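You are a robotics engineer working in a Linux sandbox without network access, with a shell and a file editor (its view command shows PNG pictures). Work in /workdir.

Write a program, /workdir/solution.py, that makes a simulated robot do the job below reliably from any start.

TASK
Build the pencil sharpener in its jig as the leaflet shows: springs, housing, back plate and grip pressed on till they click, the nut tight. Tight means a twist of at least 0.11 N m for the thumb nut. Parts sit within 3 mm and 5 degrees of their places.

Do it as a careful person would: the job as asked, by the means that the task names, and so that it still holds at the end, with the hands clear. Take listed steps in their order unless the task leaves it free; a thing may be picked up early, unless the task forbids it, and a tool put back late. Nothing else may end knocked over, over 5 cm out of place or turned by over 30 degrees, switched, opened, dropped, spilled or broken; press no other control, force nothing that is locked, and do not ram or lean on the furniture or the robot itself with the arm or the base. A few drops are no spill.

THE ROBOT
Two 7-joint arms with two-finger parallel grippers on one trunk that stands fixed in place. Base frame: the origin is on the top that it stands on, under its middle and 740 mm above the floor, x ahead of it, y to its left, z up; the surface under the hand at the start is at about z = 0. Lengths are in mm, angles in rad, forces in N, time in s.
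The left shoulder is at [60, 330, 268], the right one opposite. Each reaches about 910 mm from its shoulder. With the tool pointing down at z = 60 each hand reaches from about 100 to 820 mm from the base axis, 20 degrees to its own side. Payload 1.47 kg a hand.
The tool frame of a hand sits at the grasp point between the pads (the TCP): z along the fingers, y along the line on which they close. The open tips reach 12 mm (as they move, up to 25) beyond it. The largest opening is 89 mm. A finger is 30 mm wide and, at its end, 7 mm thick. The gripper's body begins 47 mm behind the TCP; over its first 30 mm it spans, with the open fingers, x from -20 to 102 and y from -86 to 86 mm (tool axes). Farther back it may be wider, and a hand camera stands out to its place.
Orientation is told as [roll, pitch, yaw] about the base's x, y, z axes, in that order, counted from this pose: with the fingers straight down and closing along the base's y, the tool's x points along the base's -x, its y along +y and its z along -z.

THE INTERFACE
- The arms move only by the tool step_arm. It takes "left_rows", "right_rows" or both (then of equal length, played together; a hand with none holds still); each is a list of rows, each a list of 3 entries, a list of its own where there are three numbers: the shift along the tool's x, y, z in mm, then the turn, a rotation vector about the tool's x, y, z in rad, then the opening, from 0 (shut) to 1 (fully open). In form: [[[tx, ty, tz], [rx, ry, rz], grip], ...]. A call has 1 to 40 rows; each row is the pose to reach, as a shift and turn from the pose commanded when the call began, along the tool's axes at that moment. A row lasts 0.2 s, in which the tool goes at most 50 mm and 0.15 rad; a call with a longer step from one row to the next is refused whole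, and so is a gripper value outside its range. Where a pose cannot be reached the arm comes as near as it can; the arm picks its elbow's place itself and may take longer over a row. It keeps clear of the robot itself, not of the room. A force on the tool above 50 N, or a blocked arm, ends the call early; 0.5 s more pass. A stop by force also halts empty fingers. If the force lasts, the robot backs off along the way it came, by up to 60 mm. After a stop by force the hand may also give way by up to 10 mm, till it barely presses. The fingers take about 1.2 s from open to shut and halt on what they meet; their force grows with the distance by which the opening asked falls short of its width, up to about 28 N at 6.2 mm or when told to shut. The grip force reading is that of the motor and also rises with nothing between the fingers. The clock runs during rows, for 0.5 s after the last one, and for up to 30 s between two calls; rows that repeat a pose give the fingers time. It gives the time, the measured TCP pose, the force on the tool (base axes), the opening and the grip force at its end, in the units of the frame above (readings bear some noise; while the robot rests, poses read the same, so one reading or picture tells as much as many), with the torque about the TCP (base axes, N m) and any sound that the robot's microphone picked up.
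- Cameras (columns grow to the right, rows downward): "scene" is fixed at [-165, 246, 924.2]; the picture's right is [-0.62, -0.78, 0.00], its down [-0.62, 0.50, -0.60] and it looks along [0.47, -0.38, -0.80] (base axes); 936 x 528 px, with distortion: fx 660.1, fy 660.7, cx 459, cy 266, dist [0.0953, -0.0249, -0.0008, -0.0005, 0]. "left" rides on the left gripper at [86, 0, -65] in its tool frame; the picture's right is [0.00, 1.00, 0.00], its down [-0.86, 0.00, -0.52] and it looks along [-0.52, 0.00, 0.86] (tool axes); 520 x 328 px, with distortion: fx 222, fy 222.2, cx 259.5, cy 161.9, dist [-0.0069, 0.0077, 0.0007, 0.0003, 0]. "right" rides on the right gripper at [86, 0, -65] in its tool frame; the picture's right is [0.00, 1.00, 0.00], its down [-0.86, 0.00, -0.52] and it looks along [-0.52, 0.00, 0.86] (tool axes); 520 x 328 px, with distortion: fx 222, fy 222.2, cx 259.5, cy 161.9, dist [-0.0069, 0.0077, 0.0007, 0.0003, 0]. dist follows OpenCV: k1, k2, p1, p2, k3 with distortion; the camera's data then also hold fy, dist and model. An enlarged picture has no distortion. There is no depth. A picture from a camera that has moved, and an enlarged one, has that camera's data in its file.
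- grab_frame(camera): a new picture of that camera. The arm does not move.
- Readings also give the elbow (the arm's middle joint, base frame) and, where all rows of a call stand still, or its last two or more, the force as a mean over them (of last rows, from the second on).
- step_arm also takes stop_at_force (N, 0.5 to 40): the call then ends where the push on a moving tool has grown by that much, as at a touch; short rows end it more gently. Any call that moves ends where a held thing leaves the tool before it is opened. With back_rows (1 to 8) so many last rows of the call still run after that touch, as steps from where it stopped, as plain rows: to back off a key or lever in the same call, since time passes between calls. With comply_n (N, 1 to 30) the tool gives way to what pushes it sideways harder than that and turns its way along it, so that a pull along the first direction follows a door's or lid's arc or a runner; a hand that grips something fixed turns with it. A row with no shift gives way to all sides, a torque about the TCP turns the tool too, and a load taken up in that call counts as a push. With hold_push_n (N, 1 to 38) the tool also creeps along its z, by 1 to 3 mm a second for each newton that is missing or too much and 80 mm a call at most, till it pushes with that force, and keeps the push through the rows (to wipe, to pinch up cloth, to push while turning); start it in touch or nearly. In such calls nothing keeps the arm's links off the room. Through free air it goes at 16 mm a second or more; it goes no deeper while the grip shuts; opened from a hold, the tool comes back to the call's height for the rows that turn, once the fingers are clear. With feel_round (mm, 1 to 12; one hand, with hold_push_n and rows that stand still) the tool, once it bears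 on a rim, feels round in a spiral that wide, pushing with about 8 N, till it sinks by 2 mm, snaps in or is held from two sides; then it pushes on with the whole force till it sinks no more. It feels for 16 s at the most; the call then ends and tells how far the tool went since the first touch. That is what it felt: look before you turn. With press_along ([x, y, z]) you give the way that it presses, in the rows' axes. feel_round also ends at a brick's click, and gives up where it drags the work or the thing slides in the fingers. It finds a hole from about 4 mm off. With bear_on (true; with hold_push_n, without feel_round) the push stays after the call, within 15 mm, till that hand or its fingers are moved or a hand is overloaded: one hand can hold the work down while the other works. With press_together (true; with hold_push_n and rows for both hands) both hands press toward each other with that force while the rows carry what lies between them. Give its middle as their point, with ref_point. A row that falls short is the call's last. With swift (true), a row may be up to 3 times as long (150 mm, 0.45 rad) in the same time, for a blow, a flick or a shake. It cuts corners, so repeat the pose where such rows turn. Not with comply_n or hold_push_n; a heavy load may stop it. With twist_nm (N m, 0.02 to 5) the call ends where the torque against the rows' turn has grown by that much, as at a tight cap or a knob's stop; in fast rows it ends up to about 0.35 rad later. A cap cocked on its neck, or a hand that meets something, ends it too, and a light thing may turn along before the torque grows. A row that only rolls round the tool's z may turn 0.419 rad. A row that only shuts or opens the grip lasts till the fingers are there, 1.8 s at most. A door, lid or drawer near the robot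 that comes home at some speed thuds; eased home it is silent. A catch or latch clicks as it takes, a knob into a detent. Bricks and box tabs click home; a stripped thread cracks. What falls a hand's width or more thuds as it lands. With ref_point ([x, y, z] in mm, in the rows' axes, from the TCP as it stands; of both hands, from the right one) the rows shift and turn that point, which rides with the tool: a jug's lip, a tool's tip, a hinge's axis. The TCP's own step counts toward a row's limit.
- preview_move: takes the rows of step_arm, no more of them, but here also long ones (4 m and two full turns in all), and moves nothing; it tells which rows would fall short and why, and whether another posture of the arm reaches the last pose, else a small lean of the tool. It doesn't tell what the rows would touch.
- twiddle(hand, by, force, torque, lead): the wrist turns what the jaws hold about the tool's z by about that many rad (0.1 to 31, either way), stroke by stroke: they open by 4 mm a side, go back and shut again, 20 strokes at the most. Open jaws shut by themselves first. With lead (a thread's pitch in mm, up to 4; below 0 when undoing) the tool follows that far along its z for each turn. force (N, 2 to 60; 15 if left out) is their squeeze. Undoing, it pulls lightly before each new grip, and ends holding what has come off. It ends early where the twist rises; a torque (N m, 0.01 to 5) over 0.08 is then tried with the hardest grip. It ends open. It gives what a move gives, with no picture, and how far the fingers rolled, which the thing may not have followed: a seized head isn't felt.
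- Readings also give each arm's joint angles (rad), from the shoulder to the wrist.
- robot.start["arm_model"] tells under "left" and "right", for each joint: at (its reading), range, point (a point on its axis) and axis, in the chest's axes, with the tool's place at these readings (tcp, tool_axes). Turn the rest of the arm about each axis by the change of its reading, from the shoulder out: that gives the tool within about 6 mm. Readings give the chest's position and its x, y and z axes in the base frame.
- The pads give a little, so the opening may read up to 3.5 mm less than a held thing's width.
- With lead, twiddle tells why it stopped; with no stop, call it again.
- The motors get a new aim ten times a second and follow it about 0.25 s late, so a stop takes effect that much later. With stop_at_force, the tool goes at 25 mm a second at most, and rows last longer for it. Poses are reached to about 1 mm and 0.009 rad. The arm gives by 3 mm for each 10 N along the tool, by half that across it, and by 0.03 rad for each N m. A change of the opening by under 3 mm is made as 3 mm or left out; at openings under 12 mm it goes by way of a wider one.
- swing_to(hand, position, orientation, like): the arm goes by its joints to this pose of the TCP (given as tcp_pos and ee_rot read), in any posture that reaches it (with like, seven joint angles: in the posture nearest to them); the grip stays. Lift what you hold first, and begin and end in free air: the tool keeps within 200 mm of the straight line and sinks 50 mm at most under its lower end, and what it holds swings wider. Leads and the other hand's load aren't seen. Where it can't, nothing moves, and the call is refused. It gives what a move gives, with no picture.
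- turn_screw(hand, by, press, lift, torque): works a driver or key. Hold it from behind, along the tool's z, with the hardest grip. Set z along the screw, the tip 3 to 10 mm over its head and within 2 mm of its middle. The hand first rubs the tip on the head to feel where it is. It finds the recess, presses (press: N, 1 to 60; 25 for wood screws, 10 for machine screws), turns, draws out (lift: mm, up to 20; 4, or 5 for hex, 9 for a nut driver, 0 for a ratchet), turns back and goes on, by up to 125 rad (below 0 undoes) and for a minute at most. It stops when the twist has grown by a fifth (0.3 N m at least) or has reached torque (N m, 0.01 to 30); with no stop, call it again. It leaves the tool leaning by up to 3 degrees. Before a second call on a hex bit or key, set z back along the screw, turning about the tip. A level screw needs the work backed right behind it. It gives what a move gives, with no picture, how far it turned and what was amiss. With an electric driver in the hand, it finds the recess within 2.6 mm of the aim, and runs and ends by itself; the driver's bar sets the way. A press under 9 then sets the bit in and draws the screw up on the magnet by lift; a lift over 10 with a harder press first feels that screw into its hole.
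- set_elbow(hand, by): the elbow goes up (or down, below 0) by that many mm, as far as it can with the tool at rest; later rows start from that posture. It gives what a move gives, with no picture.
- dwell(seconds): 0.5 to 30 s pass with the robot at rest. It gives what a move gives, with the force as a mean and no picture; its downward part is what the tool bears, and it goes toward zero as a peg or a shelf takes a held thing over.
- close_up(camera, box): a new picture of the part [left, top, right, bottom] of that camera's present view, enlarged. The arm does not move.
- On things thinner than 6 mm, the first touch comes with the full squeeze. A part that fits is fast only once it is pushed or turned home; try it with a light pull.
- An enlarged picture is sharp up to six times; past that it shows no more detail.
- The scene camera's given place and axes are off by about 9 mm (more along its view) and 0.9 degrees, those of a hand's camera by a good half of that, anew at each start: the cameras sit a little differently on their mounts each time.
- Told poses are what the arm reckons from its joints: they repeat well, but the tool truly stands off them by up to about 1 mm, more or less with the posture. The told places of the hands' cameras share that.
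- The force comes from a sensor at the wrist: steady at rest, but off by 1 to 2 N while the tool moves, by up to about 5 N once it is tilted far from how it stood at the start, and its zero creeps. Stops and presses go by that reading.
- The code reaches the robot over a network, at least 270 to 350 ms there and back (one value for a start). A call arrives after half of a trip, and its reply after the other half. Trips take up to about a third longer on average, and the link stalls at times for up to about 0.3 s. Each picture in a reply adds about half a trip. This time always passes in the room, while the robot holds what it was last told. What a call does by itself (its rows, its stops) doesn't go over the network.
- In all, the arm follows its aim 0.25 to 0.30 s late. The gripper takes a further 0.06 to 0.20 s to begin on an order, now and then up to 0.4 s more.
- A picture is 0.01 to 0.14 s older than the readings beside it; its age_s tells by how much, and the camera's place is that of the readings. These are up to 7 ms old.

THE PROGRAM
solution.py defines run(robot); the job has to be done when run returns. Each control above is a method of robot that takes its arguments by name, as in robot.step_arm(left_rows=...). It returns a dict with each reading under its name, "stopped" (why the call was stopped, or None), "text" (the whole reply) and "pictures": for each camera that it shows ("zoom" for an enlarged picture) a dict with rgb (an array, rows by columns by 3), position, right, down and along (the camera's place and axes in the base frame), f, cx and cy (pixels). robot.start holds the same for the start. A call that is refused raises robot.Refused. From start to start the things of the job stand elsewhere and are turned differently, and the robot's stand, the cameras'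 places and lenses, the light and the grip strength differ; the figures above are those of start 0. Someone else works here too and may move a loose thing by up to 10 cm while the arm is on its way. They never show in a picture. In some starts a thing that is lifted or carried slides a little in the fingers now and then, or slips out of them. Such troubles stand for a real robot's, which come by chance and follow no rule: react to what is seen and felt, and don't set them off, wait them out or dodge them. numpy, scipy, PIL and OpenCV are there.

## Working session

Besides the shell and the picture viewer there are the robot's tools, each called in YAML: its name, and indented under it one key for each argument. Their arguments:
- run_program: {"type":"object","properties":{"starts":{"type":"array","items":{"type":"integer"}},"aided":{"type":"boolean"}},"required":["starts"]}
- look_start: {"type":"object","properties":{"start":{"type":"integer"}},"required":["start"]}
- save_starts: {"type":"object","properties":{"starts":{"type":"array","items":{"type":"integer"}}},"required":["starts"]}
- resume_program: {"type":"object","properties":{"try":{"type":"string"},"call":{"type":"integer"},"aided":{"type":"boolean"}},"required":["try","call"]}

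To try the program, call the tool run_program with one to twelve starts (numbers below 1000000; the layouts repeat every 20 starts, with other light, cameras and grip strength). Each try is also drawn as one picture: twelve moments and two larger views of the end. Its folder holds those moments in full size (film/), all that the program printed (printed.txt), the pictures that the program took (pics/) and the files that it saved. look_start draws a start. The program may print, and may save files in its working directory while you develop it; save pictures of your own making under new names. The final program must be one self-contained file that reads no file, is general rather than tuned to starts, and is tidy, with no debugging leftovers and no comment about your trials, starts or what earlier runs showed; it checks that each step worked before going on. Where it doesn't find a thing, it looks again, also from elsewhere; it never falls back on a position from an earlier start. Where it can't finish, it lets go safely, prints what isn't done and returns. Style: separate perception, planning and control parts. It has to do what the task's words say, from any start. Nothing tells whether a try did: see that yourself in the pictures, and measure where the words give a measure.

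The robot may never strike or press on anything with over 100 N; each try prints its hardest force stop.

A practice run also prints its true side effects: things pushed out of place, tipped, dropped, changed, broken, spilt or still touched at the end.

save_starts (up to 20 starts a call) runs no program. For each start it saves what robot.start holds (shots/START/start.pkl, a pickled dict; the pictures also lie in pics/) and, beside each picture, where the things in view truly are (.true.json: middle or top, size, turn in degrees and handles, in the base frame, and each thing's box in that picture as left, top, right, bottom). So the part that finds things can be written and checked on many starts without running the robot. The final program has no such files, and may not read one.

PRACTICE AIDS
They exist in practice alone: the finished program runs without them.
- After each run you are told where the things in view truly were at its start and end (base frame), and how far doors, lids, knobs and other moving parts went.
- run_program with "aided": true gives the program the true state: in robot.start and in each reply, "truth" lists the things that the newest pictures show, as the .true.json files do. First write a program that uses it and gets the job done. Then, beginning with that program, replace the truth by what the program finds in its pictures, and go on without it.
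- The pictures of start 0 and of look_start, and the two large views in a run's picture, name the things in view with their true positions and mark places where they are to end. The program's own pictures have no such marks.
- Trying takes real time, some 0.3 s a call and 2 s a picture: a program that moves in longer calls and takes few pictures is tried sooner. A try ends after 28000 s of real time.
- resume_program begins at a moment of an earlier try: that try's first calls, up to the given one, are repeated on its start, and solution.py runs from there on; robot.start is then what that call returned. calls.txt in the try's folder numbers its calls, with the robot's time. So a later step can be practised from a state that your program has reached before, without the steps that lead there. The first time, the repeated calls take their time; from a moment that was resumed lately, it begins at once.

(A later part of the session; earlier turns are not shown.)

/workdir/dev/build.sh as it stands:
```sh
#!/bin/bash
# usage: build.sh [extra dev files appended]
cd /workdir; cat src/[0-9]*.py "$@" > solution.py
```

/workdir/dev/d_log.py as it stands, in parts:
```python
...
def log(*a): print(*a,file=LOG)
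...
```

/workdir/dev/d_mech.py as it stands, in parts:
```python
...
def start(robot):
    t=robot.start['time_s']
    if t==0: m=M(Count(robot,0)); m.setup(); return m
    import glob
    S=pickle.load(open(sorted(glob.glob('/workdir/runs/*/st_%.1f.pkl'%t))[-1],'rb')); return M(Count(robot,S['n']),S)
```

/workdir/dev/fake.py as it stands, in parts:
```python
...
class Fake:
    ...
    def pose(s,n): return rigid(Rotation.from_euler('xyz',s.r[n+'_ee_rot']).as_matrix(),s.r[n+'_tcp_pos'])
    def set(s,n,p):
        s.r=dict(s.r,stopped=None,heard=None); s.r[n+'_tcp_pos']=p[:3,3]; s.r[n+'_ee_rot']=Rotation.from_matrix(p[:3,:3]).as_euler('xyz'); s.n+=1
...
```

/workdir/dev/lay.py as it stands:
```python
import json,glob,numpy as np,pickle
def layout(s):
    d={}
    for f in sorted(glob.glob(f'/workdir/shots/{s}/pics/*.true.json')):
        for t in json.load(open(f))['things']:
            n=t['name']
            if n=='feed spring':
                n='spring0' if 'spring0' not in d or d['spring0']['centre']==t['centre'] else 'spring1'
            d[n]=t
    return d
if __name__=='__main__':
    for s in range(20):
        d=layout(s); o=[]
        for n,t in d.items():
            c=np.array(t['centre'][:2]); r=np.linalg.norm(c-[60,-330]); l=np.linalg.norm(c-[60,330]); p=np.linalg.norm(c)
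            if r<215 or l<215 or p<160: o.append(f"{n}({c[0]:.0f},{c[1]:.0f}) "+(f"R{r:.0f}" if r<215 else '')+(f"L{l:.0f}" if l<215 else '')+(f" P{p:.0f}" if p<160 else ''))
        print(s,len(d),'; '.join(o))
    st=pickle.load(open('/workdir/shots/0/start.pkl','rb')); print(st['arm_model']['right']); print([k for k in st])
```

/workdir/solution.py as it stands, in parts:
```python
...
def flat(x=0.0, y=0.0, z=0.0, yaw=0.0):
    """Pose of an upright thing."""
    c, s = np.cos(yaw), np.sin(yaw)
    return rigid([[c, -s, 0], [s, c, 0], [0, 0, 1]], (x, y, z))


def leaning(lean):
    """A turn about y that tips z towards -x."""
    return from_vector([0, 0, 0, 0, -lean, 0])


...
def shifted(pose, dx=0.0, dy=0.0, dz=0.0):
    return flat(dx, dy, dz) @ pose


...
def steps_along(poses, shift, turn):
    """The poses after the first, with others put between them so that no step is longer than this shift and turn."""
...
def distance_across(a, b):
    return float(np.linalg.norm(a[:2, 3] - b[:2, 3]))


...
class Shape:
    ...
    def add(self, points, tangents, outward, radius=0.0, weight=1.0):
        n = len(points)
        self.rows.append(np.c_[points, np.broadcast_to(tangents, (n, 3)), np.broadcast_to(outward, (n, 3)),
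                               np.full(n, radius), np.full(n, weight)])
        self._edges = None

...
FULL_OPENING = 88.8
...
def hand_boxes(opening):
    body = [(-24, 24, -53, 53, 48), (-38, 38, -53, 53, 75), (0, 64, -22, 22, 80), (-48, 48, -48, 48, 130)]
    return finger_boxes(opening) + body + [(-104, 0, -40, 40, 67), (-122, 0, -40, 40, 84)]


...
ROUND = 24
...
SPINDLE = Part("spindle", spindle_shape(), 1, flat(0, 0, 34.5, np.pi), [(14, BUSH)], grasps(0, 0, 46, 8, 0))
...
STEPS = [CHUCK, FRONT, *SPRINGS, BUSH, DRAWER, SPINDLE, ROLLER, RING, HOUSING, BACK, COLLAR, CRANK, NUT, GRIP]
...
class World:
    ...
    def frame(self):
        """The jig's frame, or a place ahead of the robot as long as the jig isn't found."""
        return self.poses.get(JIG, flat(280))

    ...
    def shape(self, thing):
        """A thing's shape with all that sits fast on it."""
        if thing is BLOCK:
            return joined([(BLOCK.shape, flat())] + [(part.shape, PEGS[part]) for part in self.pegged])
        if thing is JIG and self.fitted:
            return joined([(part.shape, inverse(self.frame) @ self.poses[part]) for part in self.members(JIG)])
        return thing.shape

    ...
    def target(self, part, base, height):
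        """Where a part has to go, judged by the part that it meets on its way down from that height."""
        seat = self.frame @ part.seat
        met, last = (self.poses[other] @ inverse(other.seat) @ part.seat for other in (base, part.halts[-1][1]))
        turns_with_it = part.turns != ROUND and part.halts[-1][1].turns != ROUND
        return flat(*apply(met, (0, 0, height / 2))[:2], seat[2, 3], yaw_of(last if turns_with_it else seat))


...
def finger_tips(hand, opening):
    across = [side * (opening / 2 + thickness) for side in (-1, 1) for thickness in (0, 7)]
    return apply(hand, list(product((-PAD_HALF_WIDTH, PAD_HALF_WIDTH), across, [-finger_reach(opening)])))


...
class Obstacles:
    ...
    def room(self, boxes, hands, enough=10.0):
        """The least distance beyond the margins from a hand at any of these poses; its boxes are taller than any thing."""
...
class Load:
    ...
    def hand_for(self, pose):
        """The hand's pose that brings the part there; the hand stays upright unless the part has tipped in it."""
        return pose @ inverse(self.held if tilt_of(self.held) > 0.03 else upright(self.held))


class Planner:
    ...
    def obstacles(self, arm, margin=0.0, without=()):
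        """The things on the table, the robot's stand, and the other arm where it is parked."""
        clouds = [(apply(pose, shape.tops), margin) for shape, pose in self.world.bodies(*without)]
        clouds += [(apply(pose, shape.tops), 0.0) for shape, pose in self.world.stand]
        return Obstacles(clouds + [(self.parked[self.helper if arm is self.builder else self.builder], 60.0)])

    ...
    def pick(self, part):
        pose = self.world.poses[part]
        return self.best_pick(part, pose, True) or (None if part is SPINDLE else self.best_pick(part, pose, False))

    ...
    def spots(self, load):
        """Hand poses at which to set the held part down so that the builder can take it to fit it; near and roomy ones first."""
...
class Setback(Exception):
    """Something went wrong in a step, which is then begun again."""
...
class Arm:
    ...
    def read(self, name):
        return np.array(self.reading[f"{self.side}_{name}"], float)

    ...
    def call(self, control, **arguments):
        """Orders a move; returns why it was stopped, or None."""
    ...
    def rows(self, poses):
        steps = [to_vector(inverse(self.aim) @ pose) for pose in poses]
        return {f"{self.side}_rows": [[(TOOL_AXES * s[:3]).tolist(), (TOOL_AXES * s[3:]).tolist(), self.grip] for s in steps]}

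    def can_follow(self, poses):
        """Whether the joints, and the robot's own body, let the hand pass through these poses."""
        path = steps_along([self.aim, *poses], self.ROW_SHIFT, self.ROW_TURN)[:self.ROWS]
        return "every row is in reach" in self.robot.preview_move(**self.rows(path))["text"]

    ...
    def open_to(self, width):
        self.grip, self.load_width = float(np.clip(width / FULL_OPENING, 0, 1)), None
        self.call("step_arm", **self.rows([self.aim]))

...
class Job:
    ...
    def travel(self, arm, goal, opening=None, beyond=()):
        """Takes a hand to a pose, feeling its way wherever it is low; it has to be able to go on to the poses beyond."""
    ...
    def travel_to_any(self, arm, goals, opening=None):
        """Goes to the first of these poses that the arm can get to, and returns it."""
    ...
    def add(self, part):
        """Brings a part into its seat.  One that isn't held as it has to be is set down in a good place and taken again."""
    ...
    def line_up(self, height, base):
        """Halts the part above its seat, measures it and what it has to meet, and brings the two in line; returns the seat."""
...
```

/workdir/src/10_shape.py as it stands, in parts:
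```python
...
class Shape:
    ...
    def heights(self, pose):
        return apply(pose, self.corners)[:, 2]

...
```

```bash
cd /workdir; cat > dev/e4.py <<'EOF'

# experiment: let parts fall during their carry, and see whether they are recovered
def hook(job):
    r=G['r']; rnd=np.random.default_rng(int(abs(sum(r.start['right_tcp_pos'])*10))+SEED); f0=job.fit; done=set()
    plan={p:(rnd.choice(list(RMODES)) if p.turns==ROUND else rnd.choice(list(FMODES)) if p is not SPINDLE else '-') for p in STEPS}
    log('PLAN',{p.name:str(m) for p,m in plan.items() if m!='-'})
    def fit():
        load=job.load; arm=job.arm; part=load.pick.part; W=job.world; mode=plan[part]
        if part in done or mode=='-': return f0()
        done.add(part); height,base=part.halts[0]; target=W.target(part,base,height)
        hover=load.hand_for(shifted(target,dz=max(height+10,W.top+18-target[2,3])))
        if mode=='A':
            job.travel_to_any(arm,(shifted(h,dz=50) for h in job.planner.spots(load)))
            for lean in(-1.0,0.7):
                g=arm.aim@leaning(lean); g=shifted(g,dz=12-min(part.shape.heights(g@load.held).min(),finger_tips(g,20)[:,2].min()))
                if job.planner.obstacles(arm,5.).room(hand_boxes(arm.opening+12),[g])>0 and arm.can_follow([g]): arm.go([g]); break
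            arm.open_to(arm.opening+12)
        elif mode=='B':
            go0=arm.go
            def go(poses,**k):
                if len(poses)<4 or 'stop_at_force' in k: return go0(poses,**k)
                path=steps_along([arm.aim,*poses],24,.14); far=[i for i,p in enumerate(path) if distance_across(p@load.held,W.frame@flat(-21))>120 and i<38] or [0]
                n=rnd.choice(far); path=path[:n+3]; rows=arm.rows(path); g=(arm.opening+12)/FULL_OPENING
                for q in rows[arm.side+'_rows'][n:]: q[2]=g
                arm.call('step_arm',**rows); arm.aim=arm.pose; arm.grip=g; arm.load_width=None; log('DROP B',part.name,load.pose[:3,3]); raise Setback('dropped on purpose')
            arm.go=go
            try: job.travel(arm,hover)
            finally: del arm.go
            return f0()
        else:
            job.travel(arm,hover)
            if mode=='D': job.line_up(height,base)
            arm.open_to(arm.opening+12)
        log('DROP',mode,part.name,load.pose[:3,3]); raise Setback('dropped on purpose')
    job.fit=fit
EOF
printf "\nSEED=0; RMODES='AAABB--'; FMODES='B--'\n" > /tmp/cfg.py; dev/build.sh dev/d_log.py /tmp/cfg.py dev/e4.py; python -c "import ast;ast.parse(open('solution.py').read())"; timeout 250 python dev/fake.py 5 2>&1 | cut -c1-300
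```

```text
5 calls 412 t 910 cpu 18 | cal6 | chuck:fit r r324 t-1.0 l0.0/0.0 w46 c0.9 | drawer:fit r r414 t-1.9 l0.0/0.0 w46 c2.1 | ring gear:FETCH r r122 t0.6 l0.3/12 w42 c1.1 | collar:FETCH r r166 t0.0 l0.15/8 w18 c0.4 | crank:FETCH r r162 t-0.6 l0.15/8 w18 c0.6 | thumb nut:FETCH r r95 t0.0 l0.5/12 w24 c2.1
```

run_program:
  starts: [18,11,4,16,10,0]
  aided: true

```text
start 18: the program ran to its end; ended at 1758 s after 975 calls; force stops 0; side effects: none; picture: runs/043_start18/film.png
truly, at the start (base frame, mm): chuck middle [117.0, -83.0, 23.0], turned -83.0 degrees; front plate middle [169.0, 103.0, 29.0], turned -83.0 degrees; bush middle [94.0, -225.0, 7.0], turned -86.0 degrees; spindle middle [269.0, -304.0, 44.0], turned -85.0 degrees; fluted roller middle [274.0, -355.0, 26.0], turned -85.0 degrees; ring gear middle [166.0, -389.0, 4.0], turned -96.0 degrees; clear drawer middle [113.0, -5.0, 27.0], turned -75.0 degrees; collar middle [151.0, -329.0, 4.0], turned -110.0 degrees; crank middle [175.0, -493.0, 12.0], turned -74.0 degrees; feed spring middle [278.0, -400.0, 27.0], turned -85.0 degrees; feed spring middle [283.0, -445.0, 27.0], turned -85.0 degrees; housing middle [156.0, 220.0, 26.0], turned -117.0 degrees; back plate middle [261.0, -33.0, 6.0], turned -8.0 degrees; thumb nut middle [187.0, -567.0, 7.0], turned -111.0 degrees; crank grip middle [369.0, -539.0, 13.0], turned -86.0 degrees; leaflet middle [462.0, -237.0, 133.0], turned -101.0 degrees
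truly, at the end (base frame, mm): chuck middle [255.0, -170.0, 33.0], turned -90.0 degrees; front plate middle [220.0, -170.0, 52.0], turned -90.0 degrees; spindle middle [242.0, -169.0, 77.0], turned -178.0 degrees; fluted roller middle [235.0, -170.0, 64.0], turned -37.0 degrees; ring gear middle [246.0, -169.0, 75.0], turned -45.0 degrees; clear drawer middle [192.0, -170.0, 50.0], turned -90.0 degrees; collar middle [151.0, -329.0, 4.0], turned -110.0 degrees; crank middle [175.0, -493.0, 12.0], turned -74.0 degrees; feed spring middle [262.0, -153.0, 46.0], turned -115.0 degrees; feed spring middle [230.0, -186.0, 46.0], turned -89.0 degrees; housing middle [106.0, 82.0, 29.0], turned -154.0 degrees; back plate middle [261.0, -33.0, 6.0], turned -8.0 degrees; thumb nut middle [187.0, -567.0, 7.0], turned -111.0 degrees; crank grip middle [369.0, -539.0, 13.0], turned -86.0 degrees; leaflet middle [462.0, -237.0, 133.0], turned -101.0 degrees; pegged block middle [276.0, -370.0, 12.0], turned -85.0 degrees
Setback in 'fit the front plate': dropped on purpose.
Setback in 'fit the spring 1': dropped on purpose.
Setback in 'fit the spring 2': dropped on purpose.
Setback in 'fit the bush': the fingers met something beside the bush.
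Setback in 'fit the bush': dropped on purpose.
Setback in 'fit the bush': the part slipped out of the fingers.
Setback in 'fit the bush': a move of the right arm ended early: stopped in row 1 (right hand): the held thing left the tool; the commanded p
Setback in 'fit the roller': dropped on purpose.
Setback in 'fit the ring gear': dropped on purpose.
Setback in 'fit the housing': dropped on purpose.
Stopped: the housing is nowhere to be seen

start 11: the program ran to its end; ended at 1740 s after 925 calls; force stops 0; side effects: none; picture: runs/043_start11/film.png
truly, at the start (base frame, mm): chuck middle [144.0, -48.0, 23.0], turned -103.0 degrees; front plate middle [179.0, 194.0, 29.0], turned -85.0 degrees; bush middle [113.0, -161.0, 7.0], turned -88.0 degrees; spindle middle [369.0, -310.0, 44.0], turned -88.0 degrees; fluted roller middle [370.0, -362.0, 26.0], turned -88.0 degrees; ring gear middle [292.0, -296.0, 4.0], turned -87.0 degrees; clear drawer middle [226.0, -21.0, 27.0], turned -108.0 degrees; collar middle [157.0, -259.0, 4.0], turned -93.0 degrees; feed spring middle [372.0, -407.0, 27.0], turned -88.0 degrees; feed spring middle [373.0, -452.0, 27.0], turned -88.0 degrees; housing middle [323.0, 274.0, 26.0], turned -99.0 degrees; back plate middle [334.0, 49.0, 6.0], turned -25.0 degrees; crank grip middle [424.0, -428.0, 13.0], turned -88.0 degrees; leaflet middle [568.0, -11.0, 133.0], turned -77.0 degrees; pegged block middle [371.0, -377.0, 12.0], turned -88.0 degrees
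truly, at the end (base frame, mm): chuck middle [305.0, -120.0, 33.0], turned -90.0 degrees; front plate middle [271.0, -120.0, 52.0], turned -90.0 degrees; spindle middle [294.0, -121.0, 77.0], turned 180.0 degrees; fluted roller middle [287.0, -121.0, 64.0], turned -73.0 degrees; ring gear middle [297.0, -121.0, 75.0], turned 135.0 degrees; clear drawer middle [243.0, -120.0, 50.0], turned -90.0 degrees; collar middle [157.0, -259.0, 4.0], turned -93.0 degrees; crank middle [137.0, -392.0, 12.0], turned -78.0 degrees; feed spring middle [313.0, -103.0, 46.0], turned -27.0 degrees; feed spring middle [280.0, -137.0, 46.0], turned -66.0 degrees; housing middle [341.0, 183.0, 29.0], turned 24.0 degrees; back plate middle [334.0, 49.0, 6.0], turned -25.0 degrees; thumb nut middle [149.0, -515.0, 7.0], turned -89.0 degrees; crank grip middle [424.0, -428.0, 13.0], turned -88.0 degrees; leaflet middle [568.0, -11.0, 133.0], turned -77.0 degrees; pegged block middle [370.0, -377.0, 12.0], turned -88.0 degrees
Setback in 'fit the chuck': dropped on purpose.
Setback in 'fit the spring 1': dropped on purpose.
Setback in 'fit the spring 2': dropped on purpose.
Setback in 'fit the bush': dropped on purpose.
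Setback in 'fit the ring gear': dropped on purpose.
Setback in 'fit the housing': dropped on purpose.
Setback in 'fit the housing': the housing isn't where it was.
Setback in 'fit the housing': the housing isn't where it was.
Setback in 'fit the housing': the housing isn't where it was.
Stopped: the housing is nowhere to be seen

start 4: the program ran to its end; ended at 933 s after 533 calls; force stops 0; side effects: none; picture: runs/043_start4/film.png
truly, at the start (base frame, mm): chuck middle [101.0, -163.0, 23.0], turned -92.0 degrees; front plate middle [133.0, 114.0, 29.0], turned -102.0 degrees; spindle middle [404.0, -233.0, 44.0], turned -99.0 degrees; fluted roller middle [396.0, -284.0, 26.0], turned -99.0 degrees; ring gear middle [290.0, -324.0, 4.0], turned -40.0 degrees; clear drawer middle [126.0, -38.0, 27.0], turned -98.0 degrees; collar middle [187.0, -330.0, 4.0], turned -91.0 degrees; crank middle [111.0, -435.0, 12.0], turned -124.0 degrees; feed spring middle [389.0, -328.0, 27.0], turned -99.0 degrees; feed spring middle [382.0, -373.0, 27.0], turned -99.0 degrees; housing middle [319.0, 247.0, 26.0], turned -76.0 degrees; back plate middle [351.0, 14.0, 6.0], turned -24.0 degrees; thumb nut middle [340.0, -441.0, 7.0], turned -126.0 degrees; crank grip middle [181.0, -537.0, 13.0], turned -123.0 degrees; leaflet middle [549.0, -62.0, 133.0], turned -89.0 degrees; pegged block middle [393.0, -299.0, 12.0], turned -99.0 degrees
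truly, at the end (base frame, mm): chuck middle [305.0, -170.0, 33.0], turned -90.0 degrees; front plate middle [270.0, -170.0, 52.0], turned -90.0 degrees; bush middle [296.0, -170.0, 38.0], turned -58.0 degrees; spindle middle [404.0, -233.0, 44.0], turned -99.0 degrees; fluted roller middle [396.0, -284.0, 26.0], turned -99.0 degrees; ring gear middle [290.0, -324.0, 4.0], turned -40.0 degrees; clear drawer middle [159.0, -110.0, 21.0], turned -69.0 degrees; collar middle [187.0, -330.0, 4.0], turned -91.0 degrees; crank middle [111.0, -435.0, 12.0], turned -124.0 degrees; feed spring middle [313.0, -153.0, 46.0], turned -115.0 degrees; feed spring middle [280.0, -186.0, 46.0], turned -21.0 degrees; housing middle [319.0, 247.0, 26.0], turned -76.0 degrees; back plate middle [351.0, 14.0, 6.0], turned -24.0 degrees; thumb nut middle [340.0, -441.0, 7.0], turned -126.0 degrees; crank grip middle [181.0, -537.0, 13.0], turned -123.0 degrees; pegged block middle [393.0, -299.0, 12.0], turned -99.0 degrees
Setback in 'fit the chuck': dropped on purpose.
Setback in 'fit the spring 1': dropped on purpose.
Setback in 'fit the spring 2': dropped on purpose.
Setback in 'fit the drawer': dropped on purpose.
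Stopped: the drawer is nowhere to be seen

start 16: the program ran to its end; ended at 2133 s after 1190 calls; force stops 0; side effects: none; picture: runs/043_start16/film.png
truly, at the start (base frame, mm): chuck middle [123.0, -51.0, 23.0], turned -91.0 degrees; front plate middle [201.0, 112.0, 29.0], turned -98.0 degrees; bush middle [131.0, -281.0, 7.0], turned -92.0 degrees; spindle middle [301.0, -321.0, 44.0], turned -67.0 degrees; fluted roller middle [321.0, -369.0, 26.0], turned -67.0 degrees; ring gear middle [182.0, -389.0, 4.0], turned -69.0 degrees; clear drawer middle [223.0, -64.0, 27.0], turned -96.0 degrees; collar middle [230.0, -309.0, 4.0], turned -112.0 degrees; crank middle [76.0, -482.0, 12.0], turned -71.0 degrees; feed spring middle [339.0, -410.0, 27.0], turned -67.0 degrees; feed spring middle [356.0, -452.0, 27.0], turned -67.0 degrees; housing middle [218.0, 226.0, 26.0], turned -110.0 degrees; back plate middle [307.0, -37.0, 6.0], turned -16.0 degrees; thumb nut middle [245.0, -581.0, 7.0], turned -75.0 degrees; crank grip middle [298.0, -527.0, 13.0], turned -114.0 degrees; leaflet middle [534.0, -263.0, 133.0], turned -87.0 degrees
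truly, at the end (base frame, mm): chuck middle [255.0, -170.0, 33.0], turned -90.0 degrees; front plate middle [221.0, -170.0, 52.0], turned -91.0 degrees; spindle middle [243.0, -170.0, 77.0], turned 180.0 degrees; collar middle [246.0, -170.0, 95.0], turned -174.0 degrees; crank middle [224.0, -170.0, 111.0], turned 179.0 degrees; housing middle [221.0, -170.0, 57.0], turned -91.0 degrees; back plate middle [221.0, -170.0, 86.0], turned -91.0 degrees; thumb nut middle [245.0, -170.0, 115.0], turned -149.0 degrees; crank grip middle [199.0, -169.0, 119.0], turned -75.0 degrees; leaflet middle [534.0, -263.0, 133.0], turned -87.0 degrees; pegged block middle [327.0, -383.0, 12.0], turned -67.0 degrees
Setback in 'fit the front plate': dropped on purpose.
Setback in 'fit the spring 1': dropped on purpose.
Setback in 'fit the spring 2': dropped on purpose.
Setback in 'fit the bush': dropped on purpose.
Setback in 'fit the roller': dropped on purpose.
Setback in 'fit the crank': the crank isn't where it was.
Setback in 'fit the crank': dropped on purpose.
Setback in 'fit the thumb nut': dropped on purpose.
The sharpener is built.

start 10: the program ran to its end; ended at 676 s after 358 calls; force stops 0; side effects: none; picture: runs/043_start10/film.png
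truly, at the start (base frame, mm): chuck middle [225.0, -1.0, 23.0], turned -95.0 degrees; front plate middle [215.0, 159.0, 29.0], turned -104.0 degrees; bush middle [248.0, -220.0, 7.0], turned -89.0 degrees; spindle middle [309.0, -230.0, 44.0], turned -78.0 degrees; fluted roller middle [320.0, -281.0, 26.0], turned -78.0 degrees; ring gear middle [167.0, -366.0, 4.0], turned -48.0 degrees; clear drawer middle [143.0, -9.0, 27.0], turned -100.0 degrees; collar middle [214.0, -299.0, 4.0], turned -70.0 degrees; crank middle [227.0, -469.0, 12.0], turned -98.0 degrees; feed spring middle [329.0, -325.0, 27.0], turned -78.0 degrees; feed spring middle [339.0, -369.0, 27.0], turned -78.0 degrees; housing middle [350.0, 270.0, 26.0], turned -84.0 degrees; back plate middle [341.0, 82.0, 6.0], turned -5.0 degrees; thumb nut middle [194.0, -546.0, 7.0], turned -89.0 degrees; crank grip middle [237.0, -351.0, 13.0], turned -112.0 degrees; leaflet middle [530.0, -234.0, 133.0], turned -100.0 degrees
truly, at the end (base frame, mm): chuck middle [305.0, -120.0, 33.0], turned -90.0 degrees; front plate middle [270.0, -120.0, 52.0], turned -90.0 degrees; bush middle [248.0, -220.0, 7.0], turned -89.0 degrees; spindle middle [309.0, -230.0, 44.0], turned -78.0 degrees; fluted roller middle [320.0, -281.0, 26.0], turned -78.0 degrees; ring gear middle [167.0, -366.0, 4.0], turned -48.0 degrees; clear drawer middle [143.0, -9.0, 27.0], turned -100.0 degrees; collar middle [214.0, -299.0, 4.0], turned -70.0 degrees; crank middle [227.0, -469.0, 12.0], turned -98.0 degrees; feed spring middle [313.0, -103.0, 46.0], turned -91.0 degrees; feed spring middle [384.0, 2.0, 15.0], turned 119.0 degrees; housing middle [350.0, 270.0, 26.0], turned -84.0 degrees; back plate middle [341.0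, 82.0, 6.0], turned -5.0 degrees; thumb nut middle [194.0, -546.0, 7.0], turned -89.0 degrees; crank grip middle [237.0, -351.0, 13.0], turned -112.0 degrees; leaflet middle [530.0, -234.0, 133.0], turned -100.0 degrees
Setback in 'fit the front plate': the part slipped out of the fingers.
Setback in 'fit the spring 1': dropped on purpose.
Setback in 'fit the spring 2': dropped on purpose.
Setback in 'fit the spring 2': the spring 2 isn't where it was.
Setback in 'fit the spring 2': something is in the way of the spring 2.
Setback in 'fit the spring 2': something is in the way of the spring 2.
Setback in 'fit the spring 2': something is in the way of the spring 2.
Setback in 'fit the spring 2': something is in the way of the spring 2.
Setback in 'fit the spring 2': something is in the way of the spring 2.
Stopped: can't fit the spring 2

start 0: the program ran to its end; ended at 823 s after 463 calls; force stops 0; side effects: none; picture: runs/043_start0/film.png
truly, at the start (base frame, mm): chuck middle [200.0, -7.0, 23.0], turned -58.0 degrees; front plate middle [379.0, 164.0, 29.0], turned -106.0 degrees; bush middle [273.0, -282.0, 7.0], turned -95.0 degrees; spindle middle [336.0, -254.0, 44.0], turned -87.0 degrees; fluted roller middle [338.0, -306.0, 26.0], turned -87.0 degrees; ring gear middle [260.0, -343.0, 4.0], turned -83.0 degrees; clear drawer middle [203.0, 78.0, 27.0], turned -80.0 degrees; collar middle [144.0, -174.0, 4.0], turned -107.0 degrees; crank middle [219.0, -442.0, 12.0], turned -128.0 degrees; feed spring middle [341.0, -351.0, 27.0], turned -87.0 degrees; feed spring middle [343.0, -396.0, 27.0], turned -87.0 degrees; housing middle [225.0, 265.0, 26.0], turned -102.0 degrees; back plate middle [314.0, 9.0, 6.0], turned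 -16.0 degrees; crank grip middle [378.0, -509.0, 13.0], turned -99.0 degrees; leaflet middle [540.0, -252.0, 133.0], turned -76.0 degrees; pegged block middle [339.0, -321.0, 12.0], turned -87.0 degrees
truly, at the end (base frame, mm): chuck middle [305.0, -120.0, 33.0], turned -90.0 degrees; front plate middle [270.0, -120.0, 52.0], turned -90.0 degrees; bush middle [296.0, -120.0, 38.0], turned -68.0 degrees; spindle middle [336.0, -254.0, 44.0], turned -87.0 degrees; fluted roller middle [338.0, -306.0, 26.0], turned -87.0 degrees; ring gear middle [260.0, -343.0, 4.0], turned -83.0 degrees; clear drawer middle [250.0, -32.0, 27.0], turned -111.0 degrees; collar middle [144.0, -174.0, 4.0], turned -107.0 degrees; crank middle [219.0, -442.0, 12.0], turned -128.0 degrees; feed spring middle [313.0, -103.0, 46.0], turned -170.0 degrees; feed spring middle [280.0, -136.0, 46.0], turned -117.0 degrees; housing middle [225.0, 265.0, 26.0], turned -102.0 degrees; back plate middle [314.0, 9.0, 6.0], turned -16.0 degrees; thumb nut middle [127.0, -483.0, 7.0], turned -94.0 degrees; crank grip middle [378.0, -509.0, 13.0], turned -99.0 degrees; leaflet middle [540.0, -252.0, 133.0], turned -76.0 degrees
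Setback in 'fit the spring 1': something is in the way of the spring 1.
Setback in 'fit the spring 1': something is in the way of the spring 1.
Setback in 'fit the spring 1': something is in the way of the spring 1.
Setback in 'fit the spring 1': something is in the way of the spring 1.
Setback in 'fit the spring 1': the spring 1 isn't where it was.
Setback in 'fit the spring 1': dropped on purpose.
Setback in 'fit the drawer': dropped on purpose.
Stopped: the drawer is nowhere to be seen
```

```bash
cd /workdir; for s in 10 0; do echo "=== $s"; grep -E -A14 "== fit the spring" runs/043_start$s/log.txt | grep -v "^--" >/dev/null; done; awk '/== fit the spring 2/,0' runs/043_start10/log.txt | cut -c1-190 | head -48; echo; awk '/== fit the spring 1/,/== saved after fit the spring 1/' runs/043_start0/log.txt | cut -c1-190 | head -40
```

```text
=== 10
=== 0
== fit the spring 2 call 211 t 397.2 real 542 cpu 80 pics 70
   approach right fit [281.94  -0.14 136.31   0.    -0.  ] w10 aside0.0 lean0.0 c0.0 t404.6
  040 locate pegged block 0.75 [0.5 0.0 0.0|0.000 0.000 -0.000] True truth[-0.7  0.5  5.6] yaw -78.0 tilt 0
  041 locate spring 2 0.56 [-0.1 -0.2 0.0|0.000 -0.000 -0.000] True truth[-0.4 -0.2 -0. ] yaw -78.0 tilt 0
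  042 locate spring 2 0.59 [0.2 -0.2 0.0|0.000 -0.000 -0.000] True truth[-0.2 -0.  -0. ] yaw -78.0 tilt 0
  043 locate_held spring 2 0.71 (firm 0.71 loose 0.70) [-0.3 0.3 -0.5|0.002 0.009 0.004]  truth[-0.3  0.  -0. ] yaw -78.0 tilt 0
  044 locate_held spring 2 0.70 (firm 0.70 loose 0.71) [-0.4 0.3 -0.5|0.003 0.001 0.004]  truth[-0.3  0.4 -0.6] yaw -78.0 tilt 0
   grasp w 10.2 now 10.2 F[-0.1  0.1 -0.1]
DROP B spring 2 [ 342.25 -185.78   89.06]
!! Setback in 'fit the spring 2': dropped on purpose. call 227
   seek spring 2 0.40 [ 375.51 -192.71]
   seek_fallen 045 spring 2 0.67 at [ 375.79 -193.39   32.39] tilt 2.76 views 6 truth[ -4.7  -4.7 -14. ] yaw -32.0 tilt 90
   approach right FETCH [359.47   0.45  83.53   0.76   0.  ] w10 aside-13 lean0 c0.6 t467.3
  046 locate spring 2 0.28 [5.8 -2.3 -2.4|-0.006 0.005 -0.020] False truth[ -0.5   0.6 -14. ] yaw -32.0 tilt 90
!! Setback in 'fit the spring 2': the spring 2 isn't where it was. call 248
   seek spring 2 0.38 [ 373.34 -179.63]
   seek_fallen 047 spring 2 0.68 at [ 366.2  -205.35    5.02] tilt 1.57 views 6 truth[-0.7 -0.1  0. ] yaw -32.0 tilt 90
   approach right FETCH [360.68   0.45  59.84   0.58  -0.  ] w10 aside-13 lean0 c3.3 t515.2
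  048 locate spring 2 0.54 [0.0 0.0 -0.5|-0.004 0.000 0.000] True truth[-0.5  0.4 -0. ] yaw -32.0 tilt 90
  049 locate spring 2 0.51 [0.0 0.1 -0.5|0.003 -0.000 -0.000] True truth[-0.2  0.9 -0.1] yaw -32.0 tilt 90
  050 locate_held spring 2 0.62 (firm 0.62 loose 0.67) [1.2 0.2 -0.3|-0.001 -0.001 -0.001]  truth[ 0.1  1.3 -0.2] yaw -34.0 tilt 89
  051 locate_held spring 2 0.67 (firm 0.67 loose 0.67) [1.4 0.2 -0.2|-0.001 0.005 -0.001]  truth[-0.3  1.7  0.6] yaw -34.0 tilt 89
   grasp w 10.2 now 10.2 F[-0.4  0.3 -0.5]
  052 locate_held spring 2 0.66 (firm 0.66 loose 0.68) [1.4 0.2 -0.2|-0.001 0.005 -0.001]  truth[-0.3  1.7  0.6] yaw -34.0 tilt 89
   # 283 step_arm touch  [402.2, -144.2, 25.6] t 537.5
   set_down [389.59   0.5   60.6    1.31   0.  ]
   approach right FETCH [394.11   0.54  64.9    1.27   0.65] w10 aside13 lean0.65 c0.3 t550.6
  053 locate spring 2 0.62 [0.0 -0.5 1.7|-0.020 0.000 0.000] True truth[-0.5 -0.3 -0.4] yaw 12.0 tilt 90
  054 locate spring 2 0.56 [0.0 -0.3 0.0|0.008 -0.000 -0.000] True truth[-0.1 -0.2 -0.5] yaw 12.0 tilt 90
  055 locate_held spring 2 0.74 (firm 0.66 loose 0.74) SLID [1.2 0.5 1.0|0.007 0.214 0.002]  truth[ 0.3 -5.6  0.5] yaw 12.0 tilt 90
  056 locate_held spring 2 0.71 (firm 0.71 loose 0.75) [1.1 0.4 1.0|0.007 0.213 0.002]  truth[ 0.6 -5.6  1.4] yaw 12.0 tilt 90
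   grasp w 10.2 now 10.2 F[-0.1 -0.1 -0.2]
  057 locate_held spring 2 0.71 (firm 0.71 loose 0.74) [1.1 0.5 1.0|0.007 0.214 0.002]  truth[ 0.6 -5.7  1.4] yaw 12.0 tilt 90
   # 306 step_arm touch  [382.6, -82.0, 35.3] t 579.0
!! Setback in 'fit the spring 2': something is in the way of the spring 2. call 307
  058 locate_held spring 2 0.70 (firm 0.70 loose 0.76) [1.0 0.5 1.0|0.007 0.212 0.002]  truth[-0.   2.3 -4.9] yaw 118.0 tilt 12
   # 316 step_arm touch  [383.4, -61.3, 35.0] t 598.3
!! Setback in 'fit the spring 2': something is in the way of the spring 2. call 317
  059 locate_held spring 2 0.71 (firm 0.71 loose 0.77) [1.0 0.4 1.0|0.007 0.211 0.002]  truth[-0.1  1.3 -4.7] yaw 118.0 tilt 12
   # 326 step_arm touch  [383.3, -41.4, 35.1] t 617.5
!! Setback in 'fit the spring 2': something is in the way of the spring 2. call 327
  060 locate_held spring 2 0.69 (firm 0.69 loose 0.76) [1.0 0.4 1.0|0.007 0.211 0.002]  truth[-0.2  2.2 -4.3] yaw 118.0 tilt 12
   # 335 step_arm touch  [382.9, -22.0, 35.1] t 633.3
!! Setback in 'fit the spring 2': something is in the way of the spring 2. call 336
  061 locate_held spring 2 0.67 (firm 0.67 loose 0.75) [1.0 0.4 1.0|0.007 0.212 0.002]  truth[-0.9  1.8 -5.1] yaw 118.0 tilt 12
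   # 344 step_arm touch  [383.0, -1.6, 34.9] t 649.2
!! Setback in 'fit the spring 2': something is in the way of the spring 2. call 345
  062 locate_held spring 2 0.77 (firm 0.68 loose 0.77) SLID [3.2 -0.0 -2.9|0.007 0.123 0.003]  truth[-1.3  0.2  0.9] yaw 118.0 tilt 11

== fit the spring 1 call 123 t 208.2 real 265 cpu 34 pics 47
   approach right fit [281.57  -0.07 136.22  -0.    -0.  ] w10 aside0.0 lean0.0 c0.0 t215.0
  019 locate pegged block 0.72 [0.2 0.1 -0.0|-0.000 0.000 0.001] True truth[-0.5 -0.1  5.8] yaw -87.0 tilt 0
  020 locate spring 1 0.53 [-0.0 -0.1 0.0|0.000 0.000 -0.000] True truth[ 0.1 -0.1  0.1] yaw -87.0 tilt 0
  021 locate spring 1 0.57 [0.5 0.1 -0.0|0.000 -0.000 0.000] True truth[-0.   0.4  0.2] yaw -87.0 tilt 0
  022 locate_held spring 1 0.69 (firm 0.61 loose 0.69) SLID [-10.3 1.1 4.7|-0.002 -0.185 0.001]  truth[-4.2  1.2 -5.3] yaw -87.0 tilt 1
  023 locate_held spring 1 0.70 (firm 0.70 loose 0.73) [-10.4 1.2 4.8|-0.003 -0.185 0.002]  truth[-4.4  1.4 -5.8] yaw -87.0 tilt 1
   grasp w 10.8 now 10.8 F[-0.4  0.2 -0.3]
  024 locate_held spring 1 0.70 (firm 0.70 loose 0.73) [-10.5 1.2 4.8|-0.002 -0.187 0.001]  truth[-5.4  1.4 -5.8] yaw -87.0 tilt 1
   # 144 step_arm touch  [395.8, -345.3, 45.2] t 238.4
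!! Setback in 'fit the spring 1': something is in the way of the spring 1. call 145
  025 locate_held spring 1 0.63 (firm 0.63 loose 0.70) [-10.2 1.2 4.7|-0.003 -0.192 0.001]  truth[-4.3  1.3 -5.7] yaw -86.0 tilt 6
   # 153 step_arm touch  [396.1, -345.2, 44.4] t 251.8
!! Setback in 'fit the spring 1': something is in the way of the spring 1. call 154
  026 locate_held spring 1 0.72 (firm 0.47 loose 0.72) SLID [-13.7 1.2 4.8|-0.002 -0.331 0.001]  truth[-4.   1.9 -6.6] yaw -84.0 tilt 1
  027 locate_held spring 1 0.61 (firm 0.49 loose 0.61) SLID [-13.0 1.1 3.9|-0.003 -0.335 0.001]  truth[-3.3  1.7 -6.6] yaw -84.0 tilt 1
   # 163 step_arm touch  [394.8, -345.0, 43.5] t 268.7
!! Setback in 'fit the spring 1': something is in the way of the spring 1. call 164
  028 locate_held spring 1 0.63 (firm 0.63 loose 0.70) [-12.8 1.1 3.6|-0.002 -0.356 0.001]  truth[-2.8  1.1 -6.3] yaw -82.0 tilt 2
   # 172 step_arm touch  [394.8, -345.3, 43.1] t 282.4
!! Setback in 'fit the spring 1': something is in the way of the spring 1. call 173
  029 locate_held spring 1 0.77 (firm 0.48 loose 0.77) SLID [-17.2 0.7 -3.0|-0.003 -0.834 0.001]  truth[ 4.1 -0.1 -4.7] yaw -80.0 tilt 1
  030 locate_held spring 1 0.65 (firm 0.41 loose 0.65) SLID [-19.4 1.1 -1.2|-0.003 -0.830 0.001]  truth[ 2.6  0.4 -7.1] yaw -80.0 tilt 1
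   # 182 step_arm touch  [394.3, -355.5, 36.6] t 301.7
   set_down [334.72  -0.08  71.6    0.79  -0.83]
   approach right fit [345.98  -0.05  79.22  -0.52  -0.  ] w10 aside0.0 lean0.0 c0.1 t316.0
  031 locate spring 1 0.13 [0.6 -0.1 -0.0|0.000 -0.000 -0.000] False truth[-1.7  0.4 -9.9] yaw -51.0 tilt 89
!! Setback in 'fit the spring 1': the spring 1 isn't where it was. call 191
   seek spring 1 0.36 [ 394.51 -357.9 ]
   seek_fallen 032 spring 1 0.57 at [ 415.87 -337.16    5.46] tilt 1.57 views 6 truth[-0.6  0.2 -0.4] yaw -51.0 tilt 89
   seek spring 1 0.45 [ 402.48 -352.1 ]
   seek_fallen 033 spring 1 0.62 at [ 416.52 -336.49    5.33] tilt 1.57 views 6 truth[-1.1 -0.6 -0.4] yaw -51.0 tilt 89
   approach right FETCH [315.57  -0.13  64.85  -2.35   0.65] w10 aside13 lean0.65 c0.6 t380.9
  034 locate spring 1 0.51 [0.1 0.1 0.2|0.010 -0.006 -0.000] True truth[-0.9 -0.4 -0.4] yaw -51.0 tilt 89
  035 locate spring 1 0.67 [0.1 0.1 -0.0|-0.022 0.012 0.000] True truth[-1.2 -0.  -0.4] yaw -51.0 tilt 89
  036 locate_held spring 1 0.65 (firm 0.65 loose 0.68) [1.0 -0.2 0.3|0.013 0.004 0.020]  truth[-1.4 -0.4 -0.6] yaw -52.0 tilt 89
  037 locate_held spring 1 0.69 (firm 0.69 loose 0.71) [-0.0 0.2 0.4|0.013 -0.001 0.020]  truth[ 0.3 -0.5  0.2] yaw -52.0 tilt 89
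   grasp w 10.4 now 10.4 F[ 1.  -0.5  0. ]
  038 locate_held spring 1 0.70 (firm 0.70 loose 0.72) [0.0 0.2 0.4|0.013 -0.002 0.020]  truth[ 0.3 -0.5  0.2] yaw -52.0 tilt 89
   # 233 step_arm touch  [401.0, -391.5, 28.9] t 410.7
```

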